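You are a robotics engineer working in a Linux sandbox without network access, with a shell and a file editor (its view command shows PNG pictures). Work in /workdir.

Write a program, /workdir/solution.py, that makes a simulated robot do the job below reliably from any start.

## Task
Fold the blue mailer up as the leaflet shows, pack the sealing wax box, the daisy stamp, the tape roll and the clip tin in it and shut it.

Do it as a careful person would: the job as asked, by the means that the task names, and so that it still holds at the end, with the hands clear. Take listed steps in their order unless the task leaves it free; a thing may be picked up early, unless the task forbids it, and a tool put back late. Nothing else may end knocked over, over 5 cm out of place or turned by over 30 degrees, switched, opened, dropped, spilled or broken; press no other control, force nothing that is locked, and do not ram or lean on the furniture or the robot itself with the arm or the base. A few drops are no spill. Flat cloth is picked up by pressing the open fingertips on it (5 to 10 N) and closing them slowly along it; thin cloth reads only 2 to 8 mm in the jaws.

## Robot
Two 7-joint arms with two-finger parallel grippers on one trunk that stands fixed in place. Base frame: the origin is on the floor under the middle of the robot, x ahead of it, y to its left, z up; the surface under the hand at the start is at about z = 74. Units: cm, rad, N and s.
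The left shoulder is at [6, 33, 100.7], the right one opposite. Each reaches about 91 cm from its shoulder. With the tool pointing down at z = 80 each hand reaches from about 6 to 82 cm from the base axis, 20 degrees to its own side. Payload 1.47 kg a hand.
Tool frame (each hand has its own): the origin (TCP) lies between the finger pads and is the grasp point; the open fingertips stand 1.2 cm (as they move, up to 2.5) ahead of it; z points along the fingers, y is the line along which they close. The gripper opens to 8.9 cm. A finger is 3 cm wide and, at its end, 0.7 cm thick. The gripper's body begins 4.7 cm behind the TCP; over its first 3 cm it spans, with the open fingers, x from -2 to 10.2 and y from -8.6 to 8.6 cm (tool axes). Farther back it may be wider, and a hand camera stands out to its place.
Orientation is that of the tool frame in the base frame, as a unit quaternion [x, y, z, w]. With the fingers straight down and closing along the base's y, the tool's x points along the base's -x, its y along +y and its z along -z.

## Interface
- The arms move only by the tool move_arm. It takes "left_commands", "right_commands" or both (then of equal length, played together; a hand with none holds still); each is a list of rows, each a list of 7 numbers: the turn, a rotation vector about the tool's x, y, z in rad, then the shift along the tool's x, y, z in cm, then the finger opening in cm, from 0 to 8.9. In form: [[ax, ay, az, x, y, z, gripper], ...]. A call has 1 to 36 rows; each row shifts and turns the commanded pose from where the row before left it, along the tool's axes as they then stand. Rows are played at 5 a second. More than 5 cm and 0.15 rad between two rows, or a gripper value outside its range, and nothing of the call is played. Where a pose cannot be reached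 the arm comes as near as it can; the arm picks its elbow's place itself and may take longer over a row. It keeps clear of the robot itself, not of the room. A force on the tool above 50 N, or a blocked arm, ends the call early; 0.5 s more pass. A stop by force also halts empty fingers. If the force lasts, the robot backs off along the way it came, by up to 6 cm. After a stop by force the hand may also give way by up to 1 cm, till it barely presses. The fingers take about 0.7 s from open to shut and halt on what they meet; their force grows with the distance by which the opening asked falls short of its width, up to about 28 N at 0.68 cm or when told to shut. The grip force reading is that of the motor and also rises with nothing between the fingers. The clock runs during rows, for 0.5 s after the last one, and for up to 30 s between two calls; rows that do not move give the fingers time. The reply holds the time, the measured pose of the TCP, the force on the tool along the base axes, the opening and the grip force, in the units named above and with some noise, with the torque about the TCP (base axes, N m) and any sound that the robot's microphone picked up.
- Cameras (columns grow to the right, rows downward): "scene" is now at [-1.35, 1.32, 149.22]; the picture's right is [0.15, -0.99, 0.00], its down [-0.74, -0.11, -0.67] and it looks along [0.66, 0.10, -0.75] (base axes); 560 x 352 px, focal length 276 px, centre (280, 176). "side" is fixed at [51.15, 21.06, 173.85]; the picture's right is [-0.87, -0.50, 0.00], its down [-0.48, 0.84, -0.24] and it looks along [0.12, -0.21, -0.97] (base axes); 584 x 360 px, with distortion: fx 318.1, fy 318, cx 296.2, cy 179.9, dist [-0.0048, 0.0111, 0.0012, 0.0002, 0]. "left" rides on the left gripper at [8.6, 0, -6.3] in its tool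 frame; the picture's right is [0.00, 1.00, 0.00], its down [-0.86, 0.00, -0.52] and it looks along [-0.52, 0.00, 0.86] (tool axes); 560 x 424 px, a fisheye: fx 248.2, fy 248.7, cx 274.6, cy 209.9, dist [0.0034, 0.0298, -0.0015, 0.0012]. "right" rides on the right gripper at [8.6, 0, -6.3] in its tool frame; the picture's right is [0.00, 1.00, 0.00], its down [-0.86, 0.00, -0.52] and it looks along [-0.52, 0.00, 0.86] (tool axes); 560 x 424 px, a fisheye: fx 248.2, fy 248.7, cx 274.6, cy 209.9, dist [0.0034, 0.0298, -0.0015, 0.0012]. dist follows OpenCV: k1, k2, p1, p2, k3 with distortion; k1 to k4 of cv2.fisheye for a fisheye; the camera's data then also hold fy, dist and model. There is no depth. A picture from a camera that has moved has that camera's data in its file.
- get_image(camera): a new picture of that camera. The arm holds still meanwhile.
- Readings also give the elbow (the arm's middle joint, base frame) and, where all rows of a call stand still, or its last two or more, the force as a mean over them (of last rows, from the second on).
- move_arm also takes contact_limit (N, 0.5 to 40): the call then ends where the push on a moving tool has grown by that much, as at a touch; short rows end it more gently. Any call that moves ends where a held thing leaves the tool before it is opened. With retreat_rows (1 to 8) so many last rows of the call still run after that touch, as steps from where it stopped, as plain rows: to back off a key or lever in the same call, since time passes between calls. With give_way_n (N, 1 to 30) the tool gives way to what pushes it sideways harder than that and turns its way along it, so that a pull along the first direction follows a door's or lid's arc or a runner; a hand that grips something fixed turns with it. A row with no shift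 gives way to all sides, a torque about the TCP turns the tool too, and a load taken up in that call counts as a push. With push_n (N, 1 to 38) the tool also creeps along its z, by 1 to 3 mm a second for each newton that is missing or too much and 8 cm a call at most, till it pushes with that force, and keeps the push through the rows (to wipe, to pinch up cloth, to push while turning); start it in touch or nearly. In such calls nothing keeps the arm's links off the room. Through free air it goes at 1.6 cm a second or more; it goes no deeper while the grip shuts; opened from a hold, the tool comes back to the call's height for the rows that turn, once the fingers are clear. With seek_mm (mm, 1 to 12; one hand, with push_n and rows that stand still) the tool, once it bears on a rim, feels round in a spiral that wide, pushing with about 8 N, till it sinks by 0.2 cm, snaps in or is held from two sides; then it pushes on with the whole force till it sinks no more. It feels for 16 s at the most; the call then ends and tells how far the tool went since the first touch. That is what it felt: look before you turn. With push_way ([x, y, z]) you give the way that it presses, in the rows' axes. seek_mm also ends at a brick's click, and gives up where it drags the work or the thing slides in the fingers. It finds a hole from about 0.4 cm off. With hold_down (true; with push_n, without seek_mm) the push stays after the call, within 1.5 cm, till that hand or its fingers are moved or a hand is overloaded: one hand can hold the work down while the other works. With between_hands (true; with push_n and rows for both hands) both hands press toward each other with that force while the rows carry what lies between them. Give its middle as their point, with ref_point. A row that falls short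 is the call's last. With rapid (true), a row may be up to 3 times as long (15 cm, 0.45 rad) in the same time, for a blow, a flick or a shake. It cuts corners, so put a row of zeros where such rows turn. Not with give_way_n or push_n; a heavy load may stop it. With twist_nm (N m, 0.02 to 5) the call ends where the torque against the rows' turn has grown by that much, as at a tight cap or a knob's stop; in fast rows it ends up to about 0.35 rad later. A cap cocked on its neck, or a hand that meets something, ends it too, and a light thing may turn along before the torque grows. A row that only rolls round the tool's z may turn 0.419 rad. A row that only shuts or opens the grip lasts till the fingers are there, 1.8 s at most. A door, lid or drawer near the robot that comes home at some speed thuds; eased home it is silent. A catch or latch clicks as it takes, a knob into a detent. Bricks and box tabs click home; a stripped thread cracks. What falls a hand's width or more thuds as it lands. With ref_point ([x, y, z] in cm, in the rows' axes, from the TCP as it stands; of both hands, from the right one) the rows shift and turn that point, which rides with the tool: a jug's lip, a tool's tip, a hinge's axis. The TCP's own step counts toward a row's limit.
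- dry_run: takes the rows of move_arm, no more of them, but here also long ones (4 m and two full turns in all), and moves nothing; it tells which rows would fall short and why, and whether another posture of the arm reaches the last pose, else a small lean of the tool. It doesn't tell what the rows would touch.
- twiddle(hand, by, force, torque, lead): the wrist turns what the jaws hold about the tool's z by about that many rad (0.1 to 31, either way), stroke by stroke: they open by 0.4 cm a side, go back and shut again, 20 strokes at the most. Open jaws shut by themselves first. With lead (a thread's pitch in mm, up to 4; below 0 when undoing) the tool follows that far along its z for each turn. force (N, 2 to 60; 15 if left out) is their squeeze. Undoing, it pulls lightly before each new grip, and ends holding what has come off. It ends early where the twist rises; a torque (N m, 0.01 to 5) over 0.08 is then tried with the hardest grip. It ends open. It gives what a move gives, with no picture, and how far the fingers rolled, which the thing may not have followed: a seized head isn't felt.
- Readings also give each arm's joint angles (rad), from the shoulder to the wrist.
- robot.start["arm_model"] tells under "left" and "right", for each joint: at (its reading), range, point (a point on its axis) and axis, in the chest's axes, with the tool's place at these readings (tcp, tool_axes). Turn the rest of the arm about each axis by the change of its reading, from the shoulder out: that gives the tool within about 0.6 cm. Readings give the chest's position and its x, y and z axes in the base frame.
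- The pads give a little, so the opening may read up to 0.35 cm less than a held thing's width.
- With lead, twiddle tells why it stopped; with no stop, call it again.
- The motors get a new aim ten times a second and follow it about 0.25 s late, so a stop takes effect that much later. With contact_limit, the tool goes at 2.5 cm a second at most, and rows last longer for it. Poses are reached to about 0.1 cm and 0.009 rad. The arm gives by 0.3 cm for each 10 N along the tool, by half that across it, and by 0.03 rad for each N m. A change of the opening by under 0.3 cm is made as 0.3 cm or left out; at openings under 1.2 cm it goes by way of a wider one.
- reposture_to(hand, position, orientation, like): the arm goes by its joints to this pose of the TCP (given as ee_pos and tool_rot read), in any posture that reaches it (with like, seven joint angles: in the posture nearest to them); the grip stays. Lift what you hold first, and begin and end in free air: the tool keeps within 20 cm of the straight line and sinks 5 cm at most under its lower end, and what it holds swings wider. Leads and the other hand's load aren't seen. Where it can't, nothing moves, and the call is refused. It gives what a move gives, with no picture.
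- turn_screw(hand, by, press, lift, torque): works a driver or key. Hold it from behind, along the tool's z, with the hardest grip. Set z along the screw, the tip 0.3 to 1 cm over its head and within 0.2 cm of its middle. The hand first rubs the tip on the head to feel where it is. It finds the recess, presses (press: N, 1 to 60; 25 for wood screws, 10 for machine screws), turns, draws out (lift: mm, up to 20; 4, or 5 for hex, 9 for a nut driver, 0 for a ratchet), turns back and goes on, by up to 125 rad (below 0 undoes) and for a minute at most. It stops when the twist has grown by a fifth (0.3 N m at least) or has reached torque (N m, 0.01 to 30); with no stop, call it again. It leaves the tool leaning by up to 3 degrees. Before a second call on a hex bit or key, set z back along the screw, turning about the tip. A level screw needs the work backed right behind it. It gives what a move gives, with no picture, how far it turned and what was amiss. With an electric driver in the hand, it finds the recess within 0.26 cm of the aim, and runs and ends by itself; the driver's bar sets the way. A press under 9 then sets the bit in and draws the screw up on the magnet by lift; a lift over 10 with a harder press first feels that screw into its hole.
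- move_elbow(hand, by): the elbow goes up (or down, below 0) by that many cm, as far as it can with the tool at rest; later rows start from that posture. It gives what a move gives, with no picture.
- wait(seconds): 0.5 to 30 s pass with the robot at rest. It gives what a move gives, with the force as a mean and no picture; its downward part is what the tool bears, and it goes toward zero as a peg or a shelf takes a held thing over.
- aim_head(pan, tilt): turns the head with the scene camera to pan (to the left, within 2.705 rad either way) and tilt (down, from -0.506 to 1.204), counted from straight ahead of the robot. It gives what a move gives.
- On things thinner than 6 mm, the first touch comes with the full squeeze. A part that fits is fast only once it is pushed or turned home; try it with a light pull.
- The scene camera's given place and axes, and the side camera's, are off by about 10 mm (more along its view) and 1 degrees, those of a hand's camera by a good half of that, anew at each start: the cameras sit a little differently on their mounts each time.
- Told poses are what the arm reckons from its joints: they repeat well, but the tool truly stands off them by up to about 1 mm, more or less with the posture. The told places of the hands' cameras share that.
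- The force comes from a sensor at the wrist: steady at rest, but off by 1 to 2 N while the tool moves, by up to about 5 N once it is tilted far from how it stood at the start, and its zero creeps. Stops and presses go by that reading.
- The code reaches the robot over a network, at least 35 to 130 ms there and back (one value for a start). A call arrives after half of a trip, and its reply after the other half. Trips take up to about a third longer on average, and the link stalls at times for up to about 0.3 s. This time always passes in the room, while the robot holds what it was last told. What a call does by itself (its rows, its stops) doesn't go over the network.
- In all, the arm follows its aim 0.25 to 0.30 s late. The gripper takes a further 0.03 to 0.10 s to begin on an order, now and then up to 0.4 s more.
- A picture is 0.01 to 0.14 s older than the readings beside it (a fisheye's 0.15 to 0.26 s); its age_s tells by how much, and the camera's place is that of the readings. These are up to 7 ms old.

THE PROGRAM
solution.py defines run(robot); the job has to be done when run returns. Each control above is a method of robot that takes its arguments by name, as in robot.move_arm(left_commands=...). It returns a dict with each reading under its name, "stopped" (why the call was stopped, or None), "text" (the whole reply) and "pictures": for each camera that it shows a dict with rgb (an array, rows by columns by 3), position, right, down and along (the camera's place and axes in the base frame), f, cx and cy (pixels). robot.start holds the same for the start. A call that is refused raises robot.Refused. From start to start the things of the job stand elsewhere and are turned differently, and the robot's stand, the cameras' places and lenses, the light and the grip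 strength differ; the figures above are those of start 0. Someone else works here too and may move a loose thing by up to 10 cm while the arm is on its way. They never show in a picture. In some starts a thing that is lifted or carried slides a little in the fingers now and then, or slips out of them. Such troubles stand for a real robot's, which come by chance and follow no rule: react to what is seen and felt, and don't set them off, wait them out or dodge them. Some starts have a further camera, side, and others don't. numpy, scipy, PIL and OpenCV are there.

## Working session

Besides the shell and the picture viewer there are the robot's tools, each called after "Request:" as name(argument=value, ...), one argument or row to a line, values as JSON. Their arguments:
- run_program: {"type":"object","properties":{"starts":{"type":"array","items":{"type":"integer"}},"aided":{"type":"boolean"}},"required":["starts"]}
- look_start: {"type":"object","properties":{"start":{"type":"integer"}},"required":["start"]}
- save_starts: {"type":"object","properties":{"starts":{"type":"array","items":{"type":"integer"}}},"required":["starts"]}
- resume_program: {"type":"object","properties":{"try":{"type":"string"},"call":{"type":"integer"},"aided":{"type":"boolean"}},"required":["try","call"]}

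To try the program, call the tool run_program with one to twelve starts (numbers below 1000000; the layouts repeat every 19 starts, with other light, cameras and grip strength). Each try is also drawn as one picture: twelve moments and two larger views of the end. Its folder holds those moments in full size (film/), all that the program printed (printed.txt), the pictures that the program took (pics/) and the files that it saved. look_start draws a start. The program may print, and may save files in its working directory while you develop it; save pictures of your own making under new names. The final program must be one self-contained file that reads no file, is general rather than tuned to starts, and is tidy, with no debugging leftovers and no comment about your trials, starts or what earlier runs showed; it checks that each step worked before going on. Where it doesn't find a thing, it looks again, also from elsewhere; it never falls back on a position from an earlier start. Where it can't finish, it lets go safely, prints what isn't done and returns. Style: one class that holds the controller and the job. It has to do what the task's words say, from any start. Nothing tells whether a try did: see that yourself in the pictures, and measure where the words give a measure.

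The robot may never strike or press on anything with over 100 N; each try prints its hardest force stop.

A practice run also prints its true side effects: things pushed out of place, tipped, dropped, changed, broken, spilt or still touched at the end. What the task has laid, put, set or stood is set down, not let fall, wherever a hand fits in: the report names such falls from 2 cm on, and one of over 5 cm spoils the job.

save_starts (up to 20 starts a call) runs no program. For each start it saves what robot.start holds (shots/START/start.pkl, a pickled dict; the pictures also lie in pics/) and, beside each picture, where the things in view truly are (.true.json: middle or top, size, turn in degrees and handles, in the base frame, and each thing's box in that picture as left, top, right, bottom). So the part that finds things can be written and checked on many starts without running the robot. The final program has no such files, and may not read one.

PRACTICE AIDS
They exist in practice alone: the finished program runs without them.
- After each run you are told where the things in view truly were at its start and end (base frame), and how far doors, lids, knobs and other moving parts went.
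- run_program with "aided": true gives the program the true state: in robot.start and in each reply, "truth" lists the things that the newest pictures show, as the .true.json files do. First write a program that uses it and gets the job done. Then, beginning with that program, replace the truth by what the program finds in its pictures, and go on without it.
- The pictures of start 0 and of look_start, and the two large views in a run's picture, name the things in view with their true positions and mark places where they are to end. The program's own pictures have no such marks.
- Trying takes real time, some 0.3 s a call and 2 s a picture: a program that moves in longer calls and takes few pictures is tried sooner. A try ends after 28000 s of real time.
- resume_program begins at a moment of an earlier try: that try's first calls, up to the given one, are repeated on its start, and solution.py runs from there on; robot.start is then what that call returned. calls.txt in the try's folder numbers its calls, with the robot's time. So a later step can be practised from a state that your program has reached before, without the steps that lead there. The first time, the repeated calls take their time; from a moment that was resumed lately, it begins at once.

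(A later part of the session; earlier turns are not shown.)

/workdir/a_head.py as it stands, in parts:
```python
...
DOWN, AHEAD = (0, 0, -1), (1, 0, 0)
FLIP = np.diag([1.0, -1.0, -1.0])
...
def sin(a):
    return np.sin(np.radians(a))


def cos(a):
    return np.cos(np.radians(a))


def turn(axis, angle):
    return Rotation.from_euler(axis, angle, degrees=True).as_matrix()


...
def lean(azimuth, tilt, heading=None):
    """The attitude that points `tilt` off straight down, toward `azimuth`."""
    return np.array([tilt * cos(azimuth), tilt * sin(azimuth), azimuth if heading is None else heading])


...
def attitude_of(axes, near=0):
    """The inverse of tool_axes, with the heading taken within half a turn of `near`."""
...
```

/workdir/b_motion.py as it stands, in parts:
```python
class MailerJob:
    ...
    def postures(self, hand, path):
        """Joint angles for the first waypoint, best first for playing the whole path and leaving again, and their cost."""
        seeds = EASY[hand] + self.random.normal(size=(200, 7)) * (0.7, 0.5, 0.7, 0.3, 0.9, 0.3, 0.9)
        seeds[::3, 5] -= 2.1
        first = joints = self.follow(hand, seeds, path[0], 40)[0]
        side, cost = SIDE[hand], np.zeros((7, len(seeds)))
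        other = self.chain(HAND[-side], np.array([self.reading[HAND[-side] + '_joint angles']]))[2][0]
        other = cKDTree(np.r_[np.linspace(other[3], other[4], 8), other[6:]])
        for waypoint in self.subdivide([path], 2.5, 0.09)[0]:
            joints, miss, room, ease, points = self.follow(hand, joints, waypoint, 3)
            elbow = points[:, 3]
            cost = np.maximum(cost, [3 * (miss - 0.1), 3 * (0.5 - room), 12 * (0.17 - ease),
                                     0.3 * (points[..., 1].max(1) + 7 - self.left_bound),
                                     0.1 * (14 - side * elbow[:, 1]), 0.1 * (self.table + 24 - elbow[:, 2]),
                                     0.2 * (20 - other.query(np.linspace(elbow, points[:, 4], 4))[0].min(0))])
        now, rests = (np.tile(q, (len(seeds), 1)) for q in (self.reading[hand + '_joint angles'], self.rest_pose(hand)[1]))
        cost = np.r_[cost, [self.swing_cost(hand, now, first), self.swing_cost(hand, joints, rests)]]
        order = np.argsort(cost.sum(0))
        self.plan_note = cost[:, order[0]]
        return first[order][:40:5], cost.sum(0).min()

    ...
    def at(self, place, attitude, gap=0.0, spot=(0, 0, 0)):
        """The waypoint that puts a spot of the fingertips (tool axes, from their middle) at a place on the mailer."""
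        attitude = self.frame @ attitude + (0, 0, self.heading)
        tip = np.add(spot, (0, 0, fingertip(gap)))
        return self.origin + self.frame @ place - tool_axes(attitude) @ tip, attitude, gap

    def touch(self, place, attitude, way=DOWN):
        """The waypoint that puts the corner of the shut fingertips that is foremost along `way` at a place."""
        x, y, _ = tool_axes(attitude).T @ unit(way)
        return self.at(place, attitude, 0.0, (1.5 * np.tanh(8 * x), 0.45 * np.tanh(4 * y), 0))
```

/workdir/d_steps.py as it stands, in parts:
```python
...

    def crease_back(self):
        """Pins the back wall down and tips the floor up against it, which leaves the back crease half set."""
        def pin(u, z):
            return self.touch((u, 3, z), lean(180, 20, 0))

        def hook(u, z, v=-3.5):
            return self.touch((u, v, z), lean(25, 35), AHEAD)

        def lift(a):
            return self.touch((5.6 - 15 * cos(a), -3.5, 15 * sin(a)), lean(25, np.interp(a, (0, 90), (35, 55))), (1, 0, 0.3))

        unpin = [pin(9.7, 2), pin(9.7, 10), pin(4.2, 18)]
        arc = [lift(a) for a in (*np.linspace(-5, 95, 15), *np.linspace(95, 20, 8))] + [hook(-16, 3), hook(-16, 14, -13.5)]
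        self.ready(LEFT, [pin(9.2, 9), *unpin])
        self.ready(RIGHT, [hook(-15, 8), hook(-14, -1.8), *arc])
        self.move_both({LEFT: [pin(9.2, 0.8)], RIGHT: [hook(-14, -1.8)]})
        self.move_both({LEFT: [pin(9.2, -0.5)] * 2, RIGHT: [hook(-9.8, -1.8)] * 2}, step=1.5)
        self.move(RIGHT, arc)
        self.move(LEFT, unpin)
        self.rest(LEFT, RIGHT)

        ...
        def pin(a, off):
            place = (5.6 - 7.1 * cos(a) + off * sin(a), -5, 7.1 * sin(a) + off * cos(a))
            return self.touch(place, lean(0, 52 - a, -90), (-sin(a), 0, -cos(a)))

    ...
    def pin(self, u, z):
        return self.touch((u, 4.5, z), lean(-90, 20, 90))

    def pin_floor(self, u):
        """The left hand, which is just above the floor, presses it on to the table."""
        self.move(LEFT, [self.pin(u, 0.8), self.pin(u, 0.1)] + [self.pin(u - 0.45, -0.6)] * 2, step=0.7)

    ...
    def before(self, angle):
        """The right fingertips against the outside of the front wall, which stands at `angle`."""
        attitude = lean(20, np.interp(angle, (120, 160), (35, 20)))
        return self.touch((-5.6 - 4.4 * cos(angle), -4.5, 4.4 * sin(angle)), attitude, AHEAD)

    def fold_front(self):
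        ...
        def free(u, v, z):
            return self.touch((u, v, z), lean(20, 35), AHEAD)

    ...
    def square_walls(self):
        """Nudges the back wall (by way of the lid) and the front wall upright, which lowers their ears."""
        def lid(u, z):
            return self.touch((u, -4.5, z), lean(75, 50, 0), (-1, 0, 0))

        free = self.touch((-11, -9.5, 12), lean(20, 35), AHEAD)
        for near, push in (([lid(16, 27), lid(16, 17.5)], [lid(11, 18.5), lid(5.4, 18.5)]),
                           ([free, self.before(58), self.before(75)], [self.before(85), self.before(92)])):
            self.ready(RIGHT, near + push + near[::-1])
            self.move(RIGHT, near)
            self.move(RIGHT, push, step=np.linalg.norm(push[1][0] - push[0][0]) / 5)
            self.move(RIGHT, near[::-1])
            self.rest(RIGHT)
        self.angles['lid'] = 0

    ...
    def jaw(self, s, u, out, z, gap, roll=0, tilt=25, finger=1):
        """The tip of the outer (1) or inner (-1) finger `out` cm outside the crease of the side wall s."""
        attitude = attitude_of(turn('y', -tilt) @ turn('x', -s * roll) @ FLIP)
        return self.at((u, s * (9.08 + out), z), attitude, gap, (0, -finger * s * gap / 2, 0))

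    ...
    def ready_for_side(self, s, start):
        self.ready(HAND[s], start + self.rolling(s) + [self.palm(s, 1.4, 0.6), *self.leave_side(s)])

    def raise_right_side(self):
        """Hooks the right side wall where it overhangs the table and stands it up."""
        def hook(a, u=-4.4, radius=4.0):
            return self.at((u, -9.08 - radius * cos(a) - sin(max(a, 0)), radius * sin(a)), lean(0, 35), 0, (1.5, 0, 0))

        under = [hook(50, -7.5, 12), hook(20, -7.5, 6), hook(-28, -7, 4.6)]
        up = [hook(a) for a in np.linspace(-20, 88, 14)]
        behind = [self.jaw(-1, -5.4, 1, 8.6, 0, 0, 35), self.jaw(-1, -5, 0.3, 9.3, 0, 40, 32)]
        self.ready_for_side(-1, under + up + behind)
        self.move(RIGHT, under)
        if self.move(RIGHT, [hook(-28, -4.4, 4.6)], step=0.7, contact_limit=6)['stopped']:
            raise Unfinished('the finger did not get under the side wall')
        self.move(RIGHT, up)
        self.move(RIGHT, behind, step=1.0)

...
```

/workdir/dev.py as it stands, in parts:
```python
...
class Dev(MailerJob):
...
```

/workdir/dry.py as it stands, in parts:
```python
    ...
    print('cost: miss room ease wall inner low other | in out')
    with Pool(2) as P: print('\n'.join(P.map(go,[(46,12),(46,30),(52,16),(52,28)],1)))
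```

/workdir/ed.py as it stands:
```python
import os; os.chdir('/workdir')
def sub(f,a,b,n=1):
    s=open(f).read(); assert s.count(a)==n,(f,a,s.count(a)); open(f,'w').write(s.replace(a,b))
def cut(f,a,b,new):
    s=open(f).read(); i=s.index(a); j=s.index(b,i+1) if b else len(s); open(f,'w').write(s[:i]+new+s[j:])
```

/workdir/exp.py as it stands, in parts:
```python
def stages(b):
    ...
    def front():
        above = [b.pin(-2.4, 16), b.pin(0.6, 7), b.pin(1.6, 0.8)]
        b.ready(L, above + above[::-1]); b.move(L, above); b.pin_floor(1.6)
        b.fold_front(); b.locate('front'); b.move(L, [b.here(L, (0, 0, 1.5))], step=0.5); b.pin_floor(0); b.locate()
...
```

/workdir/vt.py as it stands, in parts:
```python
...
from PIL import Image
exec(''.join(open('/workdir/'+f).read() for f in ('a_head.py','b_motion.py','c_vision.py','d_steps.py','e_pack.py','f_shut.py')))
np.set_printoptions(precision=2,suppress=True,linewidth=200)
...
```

```bash
cd /workdir && sed -n '/== back/,$p' runs/051_start4/log.txt | cut -c1-200 | grep -v "ready" | head -70; sed -n '/== back/,$p' runs/051_start7/log.txt | cut -c1-200 | grep -v "ready"
```

```text
== back after call 77
#80 crease_back: L[7.8 2.9 1.3] F[0.0 0.6 -0.3] R[-15.2 -3.7 -2.8] F[-1.0 -1.5 -0.4] | [0.0 0.0 0.0] y0 t0 
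#81 crease_back: L[8.0 2.9 0.6] F[-2.3 0.5 8.9] R[-11.1 -3.7 -2.8] F[-2.1 -1.1 -0.9] | [0.2 -0.1 0.0] y0 t0 
#82 crease_back: R[-17.3 -13.7 13.0] F[-1.3 -1.1 -0.1] | [1.4 -0.2 3.3] y1 t36 back 36
#83 crease_back: L[2.9 2.9 18.5] F[-0.5 0.0 -1.0] | [1.4 -0.2 3.3] y1 t36 
#88 fold_back: L[1.6 -5.0 6.1] F[-0.1 0.9 -0.1] R[17.8 -19.1 11.2] F[-2.2 -1.9 -1.1] | [1.4 -0.2 3.3] y1 t36 
#89 fold_back: L[-1.3 -5.1 0.7] F[1.6 0.4 15.2] | [0.3 -0.3 0.0] y1 t0 back 33
#90 fold_back: R[17.9 -10.5 5.2] F[-2.2 -2.0 -1.4] | [0.3 -0.3 0.0] y1 t0 back 35
#91 fold_back: R[3.0 -4.8 2.7] F[7.7 -1.2 12.9] | [0.2 -0.3 0.0] y1 t0 Rback ear -26, back 151, lid -25
#92 wait:  | [0.1 -0.3 0.0] y1 t0 Rback ear -54, back 158, lid -37
#93 fold_back: R[12.4 -19.9 5.8] F[-2.1 -2.1 -0.8] | [0.2 -0.3 0.0] y1 t0 back 88, Rback ear -28, lid -16
#94 fold_back: L[-1.3 -5.0 12.4] F[-0.3 -0.2 -0.1] R[5.1 -26.9 19.7] F[-1.8 -1.8 -1.4] | [0.1 -0.3 0.0] y1 t0 
#100 locate [51.6  22.5  74.05] -6.0 tilt 0 clock 195.5
== front after call 100
#102 front: L[1.7 3.2 1.4] F[-0.4 0.7 -0.8] | [0.1 0.1 0.0] y0 t0 back 84, Lback ear -31
#103 pin_floor: L[1.6 3.2 0.6] F[1.4 -1.1 8.4] | [0.1 0.1 0.0] y-1 t0 back 82
#105 fold_front: R[-2.8 -4.4 1.6] F[-6.2 -7.0 14.6] | [0.4 0.2 0.0] y1 t0 front 151, Rfront ear -27, Lfront ear -27
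#106 wait:  | [0.4 0.2 0.0] y1 t0 Rfront ear -63, front 159, Lfront ear -63
#107 fold_front: R[-12.3 -9.6 11.2] F[-0.9 -1.6 -0.6] | [0.4 0.2 0.0] y1 t0 front 92, Lfront ear -33, Rfront ear -33
#111 locate [52.   22.7  74.05] -5.0 tilt 0 clock 223.5
#112 front: L[0.9 3.0 1.5] F[-0.5 -0.2 -0.9] | [-0.1 -0.1 0.0] y0 t0 
#113 pin_floor: L[-0.0 3.3 0.6] F[2.3 -0.8 8.8] | [-0.1 -0.1 0.0] y0 t0 
#116 locate [51.9  22.6  74.05] -5.0 tilt 0 clock 227.6
== right_ears after call 116
#118 fold_ear: R[2.9 -5.7 1.5] F[-1.6 -1.6 -0.4] | [-0.0 0.1 0.0] y0 t0 Rback ear 159
#119 wait:  | [-0.0 0.1 0.0] y0 t0 
#120 fold_ear: R[1.9 -13.0 18.5] F[-1.5 -1.7 -0.5] | [-0.0 0.1 0.0] y0 t0 Rback ear 90
#124 locate [51.9  22.7  74.05] -5.0 tilt 0 clock 245.4
#126 fold_ear: R[-2.9 -6.3 1.6] F[-0.3 -1.6 -0.3] | [0.0 0.0 0.0] y0 t0 Rfront ear 159, front 84
#127 wait:  | [0.0 0.0 0.0] y0 t0 
#128 fold_ear: R[-2.0 -12.8 18.3] F[-0.9 -1.2 -0.5] | [0.0 0.0 0.0] y0 t0 Rfront ear 91
#132 locate [51.9  22.7  74.05] -5.0 tilt 0 clock 262.1
overhang 2.561905230128751
== square after call 132
#134 square_walls: R[17.5 -4.8 17.8] F[-1.7 -1.7 -1.0] | [0.0 0.0 0.0] y0 t0 
#135 square_walls: R[6.9 -4.9 18.7] F[-1.1 -1.6 -0.7] | [0.0 0.0 0.0] y0 t0 back 92, lid 1
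#136 square_walls: R[17.5 -4.8 27.2] F[-1.5 -1.5 -0.6] | [0.0 0.0 0.0] y0 t0 lid -8
#139 square_walls: R[-8.2 -4.4 3.3] F[-1.6 -1.2 -0.4] | [0.0 0.0 0.0] y0 t0 
#140 square_walls: R[-6.9 -4.4 3.4] F[-1.3 -1.3 -0.3] | [0.0 0.0 0.0] y0 t0 front 91
#141 square_walls: R[-12.4 -9.5 11.1] F[-1.1 -1.3 -0.2] | [0.0 0.0 0.0] y0 t0 
#145 locate [51.9  22.7  74.05] -5.0 tilt 0 clock 285.5
overhang 2.561905230128751
== right_wall after call 145
#147 raise_right_side: R[-8.2 -13.1 -3.1] F[-0.8 -1.1 -0.7] | [0.0 0.0 0.0] y0 t0 
#148 raise_right_side: R[-5.7 -13.1 -3.0] F[-0.8 -1.5 -0.6] | [0.0 0.0 0.0] y0 t0 
#149 raise_right_side: R[-5.6 -10.2 3.2] F[-0.8 -2.5 -0.1] | [0.4 0.0 0.0] y3 t0 back 90, Router 88
#150 raise_right_side: R[-5.1 -9.4 9.3] F[-1.4 -1.8 -1.0] | [0.4 0.0 0.0] y3 t0 
#151 roll_over: R[-0.3 -8.1 2.2] F[-0.5 -1.0 -0.1] g2.56 | [0.4 0.0 0.0] y3 t0 Router 38
#152 roll_over: R[-0.3 -8.7 3.0] F[-0.5 -0.8 -0.3] g1.28 | [0.4 0.0 0.0] y3 t0 
#153 roll_over: R[2.6 -8.8 2.9] F[-0.8 -1.4 -0.7] g0.56 | [0.4 0.0 0.0] y3 t0 
#154 roll_over: R[2.6 -8.8 1.7] F[-0.9 -2.6 3.8] g0.56 | [0.4 0.0 0.0] y3 t0 Router 35
#155 roll_over: R[2.5 -8.9 2.8] F[-0.5 -1.6 -0.8] g1.28 | [0.4 0.0 0.0] y3 t0 Router 31
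#156 roll_over: R[2.6 -8.9 2.9] F[-0.7 -1.6 -1.0] g0.56 | [0.4 0.0 0.0] y3 t0 
#157 roll_over: R[2.7 -8.8 1.7] F[-1.8 -4.7 8.2] g0.56 | [0.4 0.0 0.0] y3 t0 
#158 roll_over: R[2.6 -8.9 2.9] F[-0.6 -1.6 -0.6] g1.37 | [0.4 0.0 0.0] y3 t0 
#159 roll_over: R[2.6 -8.9 3.0] F[-0.7 -1.6 -0.7] g0.49 | [0.4 0.0 0.0] y3 t0 
#160 roll_over: R[2.7 -8.7 1.7] F[-2.6 -5.6 11.1] g0.49 | [0.4 0.0 0.0] y3 t0 Rback ear 89
#161 roll_over: R[2.6 -8.9 2.9] F[-0.7 -1.6 -0.9] g1.28 | [0.4 0.0 0.0] y3 t0 
STOP the right wall did not click home
#161 STOP: L[0.1 3.3 0.6] F[1.6 -0.1 8.9] R[2.6 -8.9 2.9] F[-0.7 -1.6 -0.9] g1.28 | [0.4 0.0 0.0] y3 t0 
== back after call 66
#69 crease_back: L[7.8 3.0 1.4] F[-0.3 1.1 -1.0] R[-15.3 -3.7 -2.7] F[-0.1 -0.4 -0.5] | [0.0 0.0 0.0] y0 t0 
#70 crease_back: L[7.9 2.9 0.7] F[-2.8 1.3 9.7] R[-11.2 -3.7 -2.6] F[-1.9 -1.3 -0.1] | [0.1 -0.1 0.1] y0 t1 
#71 crease_back: R[-17.3 -13.7 13.1] F[-0.3 -0.2 0.2] | [1.3 -0.2 3.3] y1 t36 back 36
#72 crease_back: L[2.8 3.1 18.6] F[-0.2 0.3 0.0] | [1.3 -0.2 3.3] y1 t36 
#77 fold_back: L[1.7 -5.1 6.1] F[0.5 0.4 -0.4] R[17.8 -19.2 11.3] F[-0.4 -0.2 -0.3] | [1.3 -0.2 3.3] y1 t36 
#78 fold_back: L[-1.0 -5.1 0.7] F[1.6 2.8 12.5] | [0.2 -0.3 0.0] y1 t0 back 33
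#79 fold_back: R[17.7 -10.6 5.2] F[-0.1 -0.1 -0.6] | [0.2 -0.3 0.0] y1 t0 back 35
#80 fold_back: R[2.6 -4.9 2.5] F[4.2 -1.7 17.0] | [-0.5 0.2 0.0] y6 t0 Rback ear -30, back 152, lid -31
#81 wait:  | [-0.5 0.2 0.0] y6 t0 Rback ear -50, lid -40, back 157
#82 fold_back: R[12.3 -20.0 5.7] F[0.1 0.1 -0.6] | [-0.5 0.2 0.0] y6 t0 back 88, Rback ear -25, lid -18
#83 fold_back: L[-1.2 -5.1 12.3] F[0.7 -0.6 -0.4] R[5.2 -27.0 19.8] F[0.4 -0.1 -0.7] | [-0.5 0.2 0.0] y6 t0 
#89 locate [50.8  12.3  74.05] -1.0 tilt 0 clock 182.5
== front after call 89
#91 front: L[1.6 3.2 1.3] F[0.3 0.5 -0.3] | [0.0 0.0 0.0] y0 t0 back 83, Lback ear -30
#92 pin_floor: L[1.7 3.2 0.6] F[1.1 0.2 10.6] | [0.1 0.0 0.0] y-1 t0 Lback ear -29
#94 fold_front: R[-3.0 -4.5 2.0] F[-1.5 -0.4 3.6] | [0.6 0.1 0.0] y0 t0 front 144, Rfront ear -16, Lfront ear -16
   !! stopped in row 27 (left hand): the force on the tool passed its limit at 50 N (the readings are from after the stop); the commanded pose is now the measured one []
STOP an arm was stopped or fell short
#94 STOP: L[1.8 3.3 0.7] F[-0.9 0.9 2.8] R[-3.0 -4.5 2.0] F[-1.5 -0.4 3.6] | [0.6 0.1 0.0] y0 t0 
```

View /workdir/runs/051_start7/film.png

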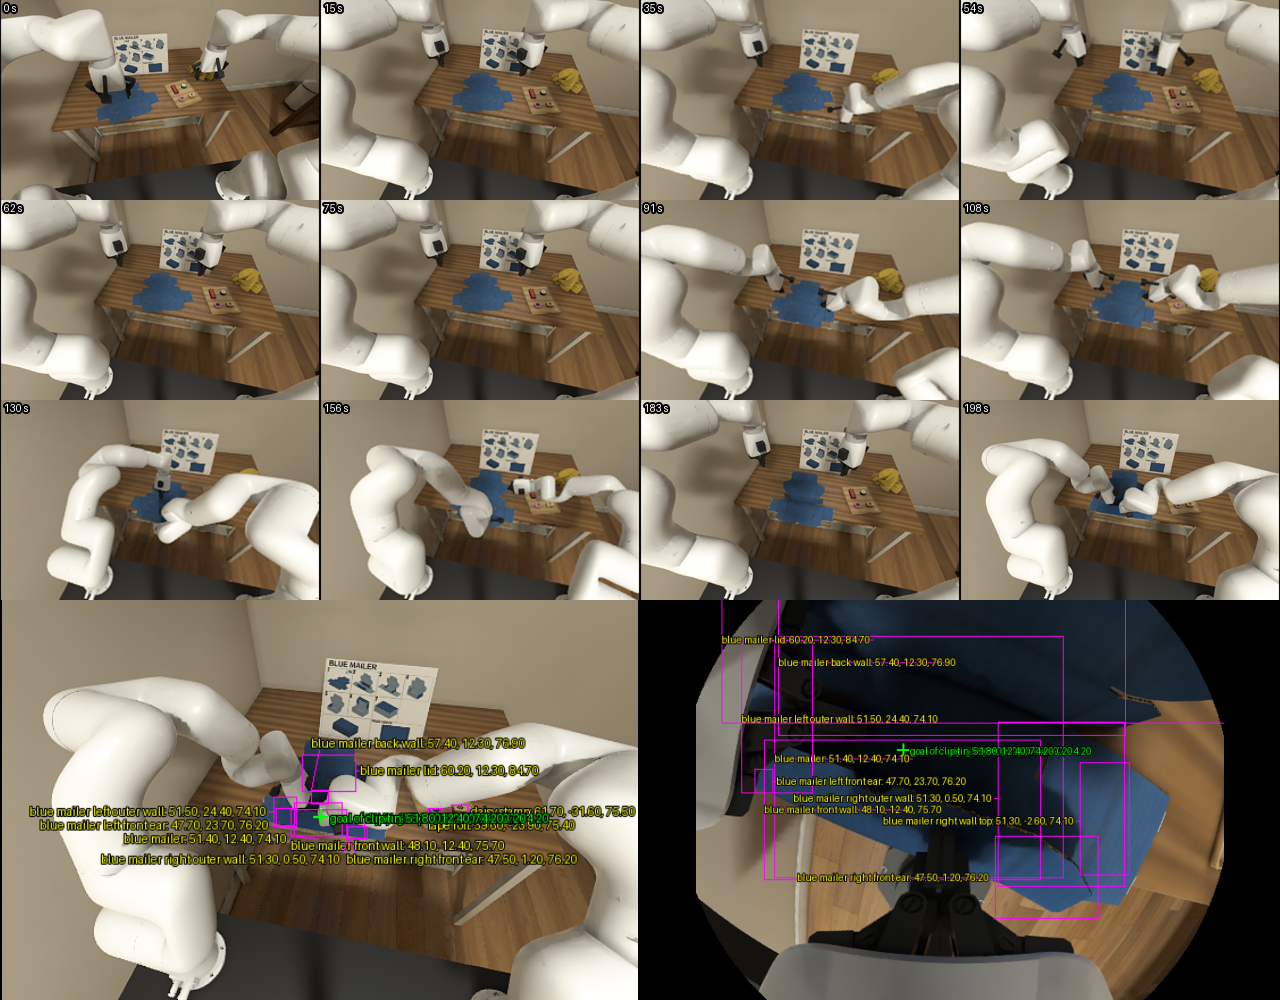

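```bash
cd /workdir
python3 - <<'EOF'
from ed import *
sub('d_steps.py','''    def crease_back(self):''','''    def frontal(self, tilt):
        """An attitude `tilt` toward the lid that keeps the right wrist away from the left shoulder."""
        azimuth = np.interp(self.origin[1], (18, 30), (22, 54))
        return lean(azimuth, np.degrees(np.arctan2(sin(tilt), cos(tilt) * cos(azimuth))))

    def crease_back(self):''')
sub('d_steps.py',"""        def hook(u, z, v=-3.5):
            return self.touch((u, v, z), lean(25, 35), AHEAD)""","""        def hook(u, z, v=-4.5):
            return self.touch((u, v, z), self.frontal(32), AHEAD)""")
sub('d_steps.py',"(5.6 - 15 * cos(a), -3.5, 15 * sin(a)), lean(25, np.interp(a, (0, 90), (35, 55))), (1, 0, 0.3))","(5.6 - 15 * cos(a), -4.5, 15 * sin(a)), self.frontal(np.interp(a, (0, 90), (32, 52))), (1, 0, 0.3))")
sub('d_steps.py',"attitude = lean(20, np.interp(angle, (120, 160), (35, 20)))","attitude = self.frontal(np.interp(angle, (120, 160), (33, 19)))")
sub('d_steps.py',"return self.touch((u, v, z), lean(20, 35), AHEAD)","return self.touch((u, v, z), self.frontal(33), AHEAD)")
sub('d_steps.py',"free = self.touch((-11, -9.5, 12), lean(20, 35), AHEAD)","free = self.touch((-11, -9.5, 12), self.frontal(33), AHEAD)")
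sub('d_steps.py',"return self.touch((u, 4.5, z), lean(-90, 20, 90))","return self.touch((u, 4.5, z), lean(-90, 20, 90) + (4 * max(u, 0), 0, 0))")
sub('d_steps.py',"[self.pin(u - 0.45, -0.6)] * 2","[self.pin(u - 0.5, -0.8)] * 2")
cut('d_steps.py',"        def hook(a, u=-4.4, radius=4.0):","        self.ready_for_side(-1,",'''        def hook(a, u=-4.4, radius=4.0):
            attitude = attitude_of(turn('y', -35) @ turn('x', np.interp(a, (10, 70), (0, 40))) @ FLIP)
            return self.at((u, -9.08 - radius * cos(a) - 0.5 * sin(max(a, 0)), radius * sin(a)), attitude, 0, (1.5, 0, 0))

        under = [hook(50, -7.5, 12), hook(10, -7.5, 6), hook(-28, -7, 4.6)]
        up = [hook(a, np.interp(a, (55, 80), (-4.4, -3))) for a in np.linspace(-20, 80, 13)]
        behind = [self.jaw(-1, -2.8, 1.1, 6.5, 0, 40, 32), self.jaw(-1, -1.8, 0.5, 9.3, 0, 40)]
''')
sub('d_steps.py',"""        under = [hook(50, -7.5, 12), hook(10""","""        under = [self.at((-7.5, -17, 9), lean(0, 35), 0, (1.5, 0, 0)), hook(10""")
sub('exp.py',"[b.pin(-2.4, 16), b.pin(0.6, 7), b.pin(1.6, 0.8)]","[b.pin(-2.4, 16), b.pin(1.8, 7), b.pin(3, 0.8)]")
sub('exp.py',"b.pin_floor(1.6)","b.pin_floor(3)")
sub('b_motion.py',"other = cKDTree(np.r_[np.linspace(other[3], other[4], 8), other[6:]])","other = cKDTree(np.r_[np.linspace(other[1], other[3], 6), np.linspace(other[3], other[4], 8), other[6:]])")
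sub('b_motion.py',"other.query(np.linspace(elbow, points[:, 4], 4))","other.query(np.r_[np.linspace(elbow, points[:, 4], 4), [points[:, 6]]])")
sub('dry.py',"[(46,12),(46,30),(52,16),(52,28)]","[(47.8,12),(47.8,31),(47.8,18),(47.8,25)]")
EOF
./mk; python3 dry.py 2>&1 | cut -c1-170 | tail -20; grep -E "crease_back ready r|fold_front ready" tmp/dry47.8_{31,25}/log.txt
```

```text
cost: miss room ease wall inner low other | in out
(47.8, 12) #124 ready_for_side ready r [-0.5 0.2 1.4 2.5 -1.3 0.7 2.1] off 0.0 cost [0.0 0.8 1.0 0.0 0.0 0.0 0.3 0.4 0.3]
(47.8, 12) #164 ready_for_side ready l [0.1 0.2 -0.2 2.4 1.3 0.8 -1.3] off 0.0 cost [0.0 0.0 0.8 0.0 0.0 0.0 0.7 0.4 0.5]
(47.8, 31) #64 fold_back ready l [0.2 0.1 -0.0 2.2 0.0 0.6 -1.6] off 0.0 cost [0.0 1.0 1.3 0.0 0.0 0.0 0.0 0.3 0.5]
(47.8, 31) #124 ready_for_side ready r [0.4 0.7 1.0 1.8 -1.4 1.2 2.1] off 0.0 cost [0.0 0.4 0.1 0.0 0.1 0.0 0.7 0.3 0.2]
(47.8, 31) #164 ready_for_side ready l [-0.8 0.3 0.3 2.1 0.9 1.0 -1.3] off 0.0 cost [0.0 0.0 1.0 0.0 0.0 0.0 0.7 0.3 0.3]
(47.8, 31) #235 pack ready r [0.3 0.7 0.3 1.4 -0.4 0.9 -2.4] off 0.0 cost [0.1 0.0 1.3 0.0 0.3 0.0 0.0 0.1 0.4]
(47.8, 18) #64 fold_back ready l [-0.6 0.5 1.1 2.0 -0.7 0.8 -0.8] off 0.0 cost [0.0 0.0 0.1 0.0 0.0 0.0 0.0 0.3 1.3]
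(47.8, 18) #124 ready_for_side ready r [-0.1 0.4 1.2 2.3 -1.4 1.0 2.1] off 0.0 cost [0.0 0.7 0.5 0.0 0.0 0.0 0.4 0.4 0.6]
(47.8, 18) #164 ready_for_side ready l [-0.7 0.2 0.5 2.3 1.1 0.8 -1.3] off 0.0 cost [0.0 0.0 0.9 0.0 0.0 0.0 0.7 0.4 0.4]
(47.8, 25) #64 fold_back ready l [0.8 0.2 -0.5 2.1 0.1 0.6 -1.5] off 0.0 cost [0.0 0.8 1.0 0.0 0.0 0.0 0.0 0.3 0.6]
(47.8, 25) #124 ready_for_side ready r [0.1 0.6 1.1 2.1 -1.4 1.1 2.1] off 0.0 cost [0.0 0.5 0.1 0.0 0.0 0.0 0.6 0.4 0.4]
(47.8, 25) #164 ready_for_side ready l [-1.4 0.5 1.1 2.3 0.7 0.7 -1.1] off 0.0 cost [0.1 0.0 0.9 0.0 0.0 0.0 0.7 0.4 0.3]
tmp/dry47.8_31/log.txt:#57 crease_back ready r [0.3 0.9 1.0 1.9 -2.0 0.7 1.8] off 0.0 cost [0.0 0.0 0.0 0.0 0.0 0.0 0.0 0.9 0.6] 
tmp/dry47.8_31/log.txt:#82 fold_front ready r [1.8 0.7 -0.6 2.2 0.2 -0.3 0.4] off 0.0 cost [0.0 0.0 0.0 0.0 0.8 0.0 0.0 0.5 0.4] 
tmp/dry47.8_25/log.txt:#57 crease_back ready r [0.9 0.5 0.3 2.0 -1.5 0.5 1.8] off 0.0 cost [0.0 0.0 0.0 0.0 0.0 0.0 0.0 0.4 0.4] 
tmp/dry47.8_25/log.txt:#82 fold_front ready r [0.4 0.5 0.8 2.1 -1.7 0.6 1.9] off 0.0 cost [0.0 0.0 0.0 0.0 0.0 0.0 0.1 0.5 0.5] 
```

Request:
run_program(
  starts=[14,7,4],
  aided=true,
)

```text
start 14: the program ran to its end; ended at 212 s after 116 calls; force stops 0; side effects: mailer is still touched; picture: runs/052_start14/film.png
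truly, at the start (base frame, cm): blue mailer middle [63.0, 30.3, 74.1], turned -101.0 degrees; sealing wax box middle [75.1, -4.2, 75.4], turned -14.0 degrees; blue mailer inside top [63.4, 30.2, 74.2], turned -101.0 degrees; daisy stamp middle [63.4, -10.3, 75.5], turned -107.0 degrees; tape roll middle [64.8, -2.4, 75.4], turned -100.0 degrees; clip tin middle [74.3, -12.2, 75.4], turned -85.0 degrees; blue mailer right front ear middle [52.7, 20.8, 74.1], turned to -0.0 degrees (shut 90.0, open 0.0); blue mailer front wall middle [54.8, 32.0, 74.1], turned to 0.0 degrees (shut 90.0, open 0.0); blue mailer right outer wall middle [60.7, 18.6, 74.1], turned to -0.0 degrees (shut 90.0, open 0.0); blue mailer right wall top middle [60.1, 15.6, 74.1], turned to 0.0 degrees (shut 90.0, open 0.0); blue mailer right inner wall middle [59.5, 12.6, 74.1], turned to 0.0 degrees (shut 90.0, open 0.0); blue mailer left front ear middle [57.1, 43.0, 74.1], turned to -0.0 degrees (shut 90.0, open 0.0); blue mailer right back ear middle [68.9, 17.6, 74.1], turned to 0.0 degrees (shut 90.0, open 0.0); blue mailer back wall middle [71.3, 28.6, 74.1], turned to -0.0 degrees (shut 90.0, open 0.0); blue mailer left outer wall middle [65.4, 42.0, 74.1], turned to -0.0 degrees (shut 90.0, open 0.0); blue mailer left wall top middle [66.0, 45.0, 74.1], turned to 0.0 degrees (shut 90.0, open 0.0)
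truly, at the end (base frame, cm): blue mailer middle [50.7, 30.7, 74.1], turned -83.0 degrees; sealing wax box middle [75.1, -4.2, 75.4], turned -14.0 degrees; blue mailer inside top [51.1, 30.8, 74.2], turned -83.0 degrees; daisy stamp middle [63.4, -10.3, 75.5], turned -107.0 degrees; tape roll middle [64.8, -2.4, 75.4], turned -100.0 degrees; clip tin middle [74.3, -12.2, 75.4], turned -85.0 degrees; blue mailer front wall middle [45.2, 30.1, 76.9], turned to 91.1 degrees (shut 90.0, open 0.0); blue mailer left outer wall middle [49.3, 42.6, 74.1], turned to 0.1 degrees (shut 90.0, open 0.0); blue mailer back wall middle [58.8, 31.7, 75.5], turned to 28.6 degrees (shut 90.0, open 0.0); blue mailer left front ear middle [42.5, 40.7, 76.8], turned to -36.7 degrees (shut 90.0, open 0.0); blue mailer left back ear middle [57.3, 42.9, 75.4], turned to 0.0 degrees (shut 90.0, open 0.0); blue mailer left wall top middle [49.0, 45.7, 74.1], turned to 0.1 degrees (shut 90.0, open 0.0); blue mailer left inner wall middle [48.6, 48.7, 74.1], turned to -0.0 degrees (shut 90.0, open 0.0); blue mailer lid middle [66.1, 32.5, 79.3], turned to -1.5 degrees (shut 90.0, open 0.0); blue mailer right outer wall middle [52.1, 18.9, 74.1], turned to 0.1 degrees (shut 90.0, open 0.0); blue mailer right front ear middle [45.0, 19.2, 76.8], turned to -36.7 degrees (shut 90.0, open 0.0)
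truly, parts that move: blue mailer right front ear turns from 90 (shut) to 0 (open) degrees: -0 at the start, -72.1 to -0 on the way, -36.7 at the end; blue mailer front wall turns from 90 (shut) to 0 (open) degrees: 0 at the start, 0 to 161.5 on the way, 91.1 at the end; blue mailer right outer wall turns from 90 (shut) to 0 (open) degrees: -0 at the start, -0 to 0.5 on the way, 0.1 at the end; blue mailer right wall top turns from 90 (shut) to 0 (open) degrees: 0 at the start, 0 to 0.1 on the way, 0 at the end; blue mailer right inner wall turns from 90 (shut) to 0 (open) degrees: 0 at the start, 0 to 0 on the way, -0 at the end; blue mailer left front ear turns from 90 (shut) to 0 (open) degrees: -0 at the start, -72.1 to -0 on the way, -36.7 at the end; blue mailer right back ear turns from 90 (shut) to 0 (open) degrees: 0 at the start, -1.3 to 0 on the way, -1.1 at the end; blue mailer back wall turns from 90 (shut) to 0 (open) degrees: -0 at the start, -0 to 56.9 on the way, 28.6 at the end

start 7: the program ran to its end; ended at 711 s after 378 calls; force stops 0; side effects: none; picture: runs/052_start7/film.png
truly, at the start (base frame, cm): blue mailer middle [60.6, 13.0, 74.1], turned -75.0 degrees; sealing wax box middle [69.7, -21.1, 75.4], turned 11.0 degrees; blue mailer inside top [61.0, 13.1, 74.2], turned -75.0 degrees; daisy stamp middle [61.7, -31.6, 75.5], turned -82.0 degrees; tape roll middle [59.6, -23.9, 75.4], turned -75.0 degrees; clip tin middle [72.3, -28.7, 75.4], turned -60.0 degrees; gift tray middle [66.4, -26.2, 74.6], turned -75.0 degrees; blue mailer front wall middle [52.5, 10.8, 74.1], turned to 0.0 degrees (shut 90.0, open 0.0); blue mailer left front ear middle [49.7, 21.7, 74.1], turned to -0.0 degrees (shut 90.0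, open 0.0); blue mailer right front ear middle [55.5, -0.1, 74.1], turned to -0.0 degrees (shut 90.0, open 0.0); blue mailer left outer wall middle [57.5, 24.5, 74.1], turned to -0.0 degrees (shut 90.0, open 0.0); blue mailer left wall top middle [56.7, 27.5, 74.1], turned to 0.0 degrees (shut 90.0, open 0.0); blue mailer right inner wall middle [65.3, -4.5, 74.1], turned to 0.0 degrees (shut 90.0, open 0.0); blue mailer left inner wall middle [55.9, 30.4, 74.1], turned to 0.0 degrees (shut 90.0, open 0.0); blue mailer right wall top middle [64.5, -1.5, 74.1], turned to 0.0 degrees (shut 90.0, open 0.0); blue mailer right outer wall middle [63.7, 1.4, 74.1], turned to -0.0 degrees (shut 90.0, open 0.0)
truly, at the end (base frame, cm): blue mailer middle [57.1, 7.0, 74.1], turned -89.0 degrees; sealing wax box middle [57.4, 2.4, 75.2], turned 1.0 degrees; blue mailer inside top [57.5, 7.0, 74.2], turned -89.0 degrees; daisy stamp middle [55.3, 6.5, 75.3], turned 1.0 degrees; tape roll middle [55.3, 11.2, 75.2], turned -70.0 degrees; clip tin middle [59.5, 9.3, 75.2], turned -59.0 degrees; blue mailer left wall top middle [56.9, 15.8, 79.8], turned to 88.0 degrees (shut 90.0, open 0.0); blue mailer right wall top middle [57.2, -1.9, 79.8], turned to 88.5 degrees (shut 90.0, open 0.0); blue mailer right front ear middle [54.0, -1.9, 76.8], turned to 89.5 degrees (shut 90.0, open 0.0); blue mailer left lid wing middle [56.9, 15.0, 77.5], turned to 95.9 degrees (shut 90.0, open 0.0); blue mailer left front ear middle [53.8, 15.8, 76.8], turned to 89.5 degrees (shut 90.0, open 0.0); blue mailer right lid wing middle [57.1, -1.1, 77.5], turned to 95.3 degrees (shut 90.0, open 0.0); blue mailer left outer wall middle [56.9, 16.1, 77.0], turned to 89.6 degrees (shut 90.0, open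 0.0); blue mailer right outer wall middle [57.2, -2.1, 77.0], turned to 89.6 degrees (shut 90.0, open 0.0); blue mailer left inner wall middle [56.9, 15.6, 77.0], turned to 91.8 degrees (shut 90.0, open 0.0); blue mailer right inner wall middle [57.2, -1.7, 77.0], turned to 91.7 degrees (shut 90.0, open 0.0)
truly, parts that move: blue mailer front wall turns from 90 (shut) to 0 (open) degrees: 0 at the start, 0 to 159.7 on the way, 89.7 at the end; blue mailer left front ear turns from 90 (shut) to 0 (open) degrees: -0 at the start, -66.7 to 169.1 on the way, 89.5 at the end; blue mailer right front ear turns from 90 (shut) to 0 (open) degrees: -0 at the start, -66.7 to 167.7 on the way, 89.5 at the end; blue mailer left outer wall turns from 90 (shut) to 0 (open) degrees: -0 at the start, -0 to 90.5 on the way, 89.6 at the end; blue mailer left wall top turns from 90 (shut) to 0 (open) degrees: 0 at the start, 0 to 102.7 on the way, 88 at the end; blue mailer right inner wall turns from 90 (shut) to 0 (open) degrees: 0 at the start, 0 to 106.6 on the way, 91.7 at the end; blue mailer left inner wall turns from 90 (shut) to 0 (open) degrees: 0 at the start, -0.1 to 103 on the way, 91.8 at the end; blue mailer right wall top turns from 90 (shut) to 0 (open) degrees: 0 at the start, 0 to 102.1 on the way, 88.5 at the end

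start 4: the program ran to its end; ended at 677 s after 355 calls; force stops 0; side effects: none; picture: runs/052_start4/film.png
truly, at the start (base frame, cm): blue mailer middle [60.9, 26.5, 74.1], turned -57.0 degrees; sealing wax box middle [68.3, -19.6, 75.4], turned -92.0 degrees; blue mailer inside top [61.3, 26.7, 74.2], turned -57.0 degrees; daisy stamp middle [59.9, -9.4, 75.5], turned 175.0 degrees; tape roll middle [67.9, -9.1, 75.4], turned -178.0 degrees; clip tin middle [60.3, -20.4, 75.4], turned -163.0 degrees; blue mailer front wall middle [53.9, 22.0, 74.1], turned to 0.0 degrees (shut 90.0, open 0.0); blue mailer left front ear middle [47.9, 31.5, 74.1], turned to -0.0 degrees (shut 90.0, open 0.0); blue mailer right front ear middle [60.0, 12.5, 74.1], turned to -0.0 degrees (shut 90.0, open 0.0); blue mailer left outer wall middle [54.5, 36.6, 74.1], turned to -0.0 degrees (shut 90.0, open 0.0); blue mailer left wall top middle [52.9, 39.1, 74.1], turned to 0.0 degrees (shut 90.0, open 0.0); blue mailer left inner wall middle [51.2, 41.7, 74.1], turned to 0.0 degrees (shut 90.0, open 0.0); blue mailer right outer wall middle [67.4, 16.4, 74.1], turned to -0.0 degrees (shut 90.0, open 0.0); blue mailer right wall top middle [69.0, 13.8, 74.1], turned to 0.0 degrees (shut 90.0, open 0.0); blue mailer back wall middle [68.1, 31.0, 74.1], turned to -0.0 degrees (shut 90.0, open 0.0); blue mailer left back ear middle [61.9, 40.5, 74.1], turned to 0.0 degrees (shut 90.0, open 0.0)
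truly, at the end (base frame, cm): blue mailer middle [54.8, 15.0, 74.1], turned -91.0 degrees; sealing wax box middle [54.3, 10.4, 75.2], turned 2.0 degrees; blue mailer inside top [55.2, 14.9, 74.2], turned -91.0 degrees; daisy stamp middle [52.8, 14.3, 75.3], turned -180.0 degrees; tape roll middle [53.0, 19.0, 75.2], turned 180.0 degrees; clip tin middle [57.4, 17.0, 75.2], turned -118.0 degrees; blue mailer right wall top middle [54.6, 6.1, 79.8], turned to 87.9 degrees (shut 90.0, open 0.0); blue mailer left wall top middle [54.9, 23.8, 79.8], turned to 88.2 degrees (shut 90.0, open 0.0); blue mailer right lid wing middle [54.6, 6.8, 77.5], turned to 93.6 degrees (shut 90.0, open 0.0); blue mailer left lid wing middle [54.8, 23.0, 77.5], turned to 94.3 degrees (shut 90.0, open 0.0); blue mailer right outer wall middle [54.6, 5.9, 77.0], turned to 89.6 degrees (shut 90.0, open 0.0); blue mailer left outer wall middle [54.9, 24.1, 77.0], turned to 89.6 degrees (shut 90.0, open 0.0); blue mailer left front ear middle [51.7, 23.9, 76.8], turned to 89.5 degrees (shut 90.0, open 0.0); blue mailer right inner wall middle [54.6, 6.3, 77.0], turned to 92.3 degrees (shut 90.0, open 0.0); blue mailer left inner wall middle [54.9, 23.6, 77.0], turned to 91.8 degrees (shut 90.0, open 0.0); blue mailer right front ear middle [51.5, 6.1, 76.8], turned to 89.5 degrees (shut 90.0, open 0.0)
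truly, parts that move: blue mailer front wall turns from 90 (shut) to 0 (open) degrees: 0 at the start, -0.8 to 161.1 on the way, 89.6 at the end; blue mailer left front ear turns from 90 (shut) to 0 (open) degrees: -0 at the start, -71.4 to 169.2 on the way, 89.5 at the end; blue mailer right front ear turns from 90 (shut) to 0 (open) degrees: -0 at the start, -71.4 to 160.9 on the way, 89.5 at the end; blue mailer left outer wall turns from 90 (shut) to 0 (open) degrees: -0 at the start, -0 to 90.5 on the way, 89.6 at the end; blue mailer left wall top turns from 90 (shut) to 0 (open) degrees: 0 at the start, 0 to 102.9 on the way, 88.2 at the end; blue mailer left inner wall turns from 90 (shut) to 0 (open) degrees: 0 at the start, 0 to 104.8 on the way, 91.8 at the end; blue mailer right outer wall turns from 90 (shut) to 0 (open) degrees: -0 at the start, -0.2 to 90.5 on the way, 89.6 at the end; blue mailer right wall top turns from 90 (shut) to 0 (open) degrees: 0 at the start, 0 to 102.7 on the way, 87.9 at the end
```

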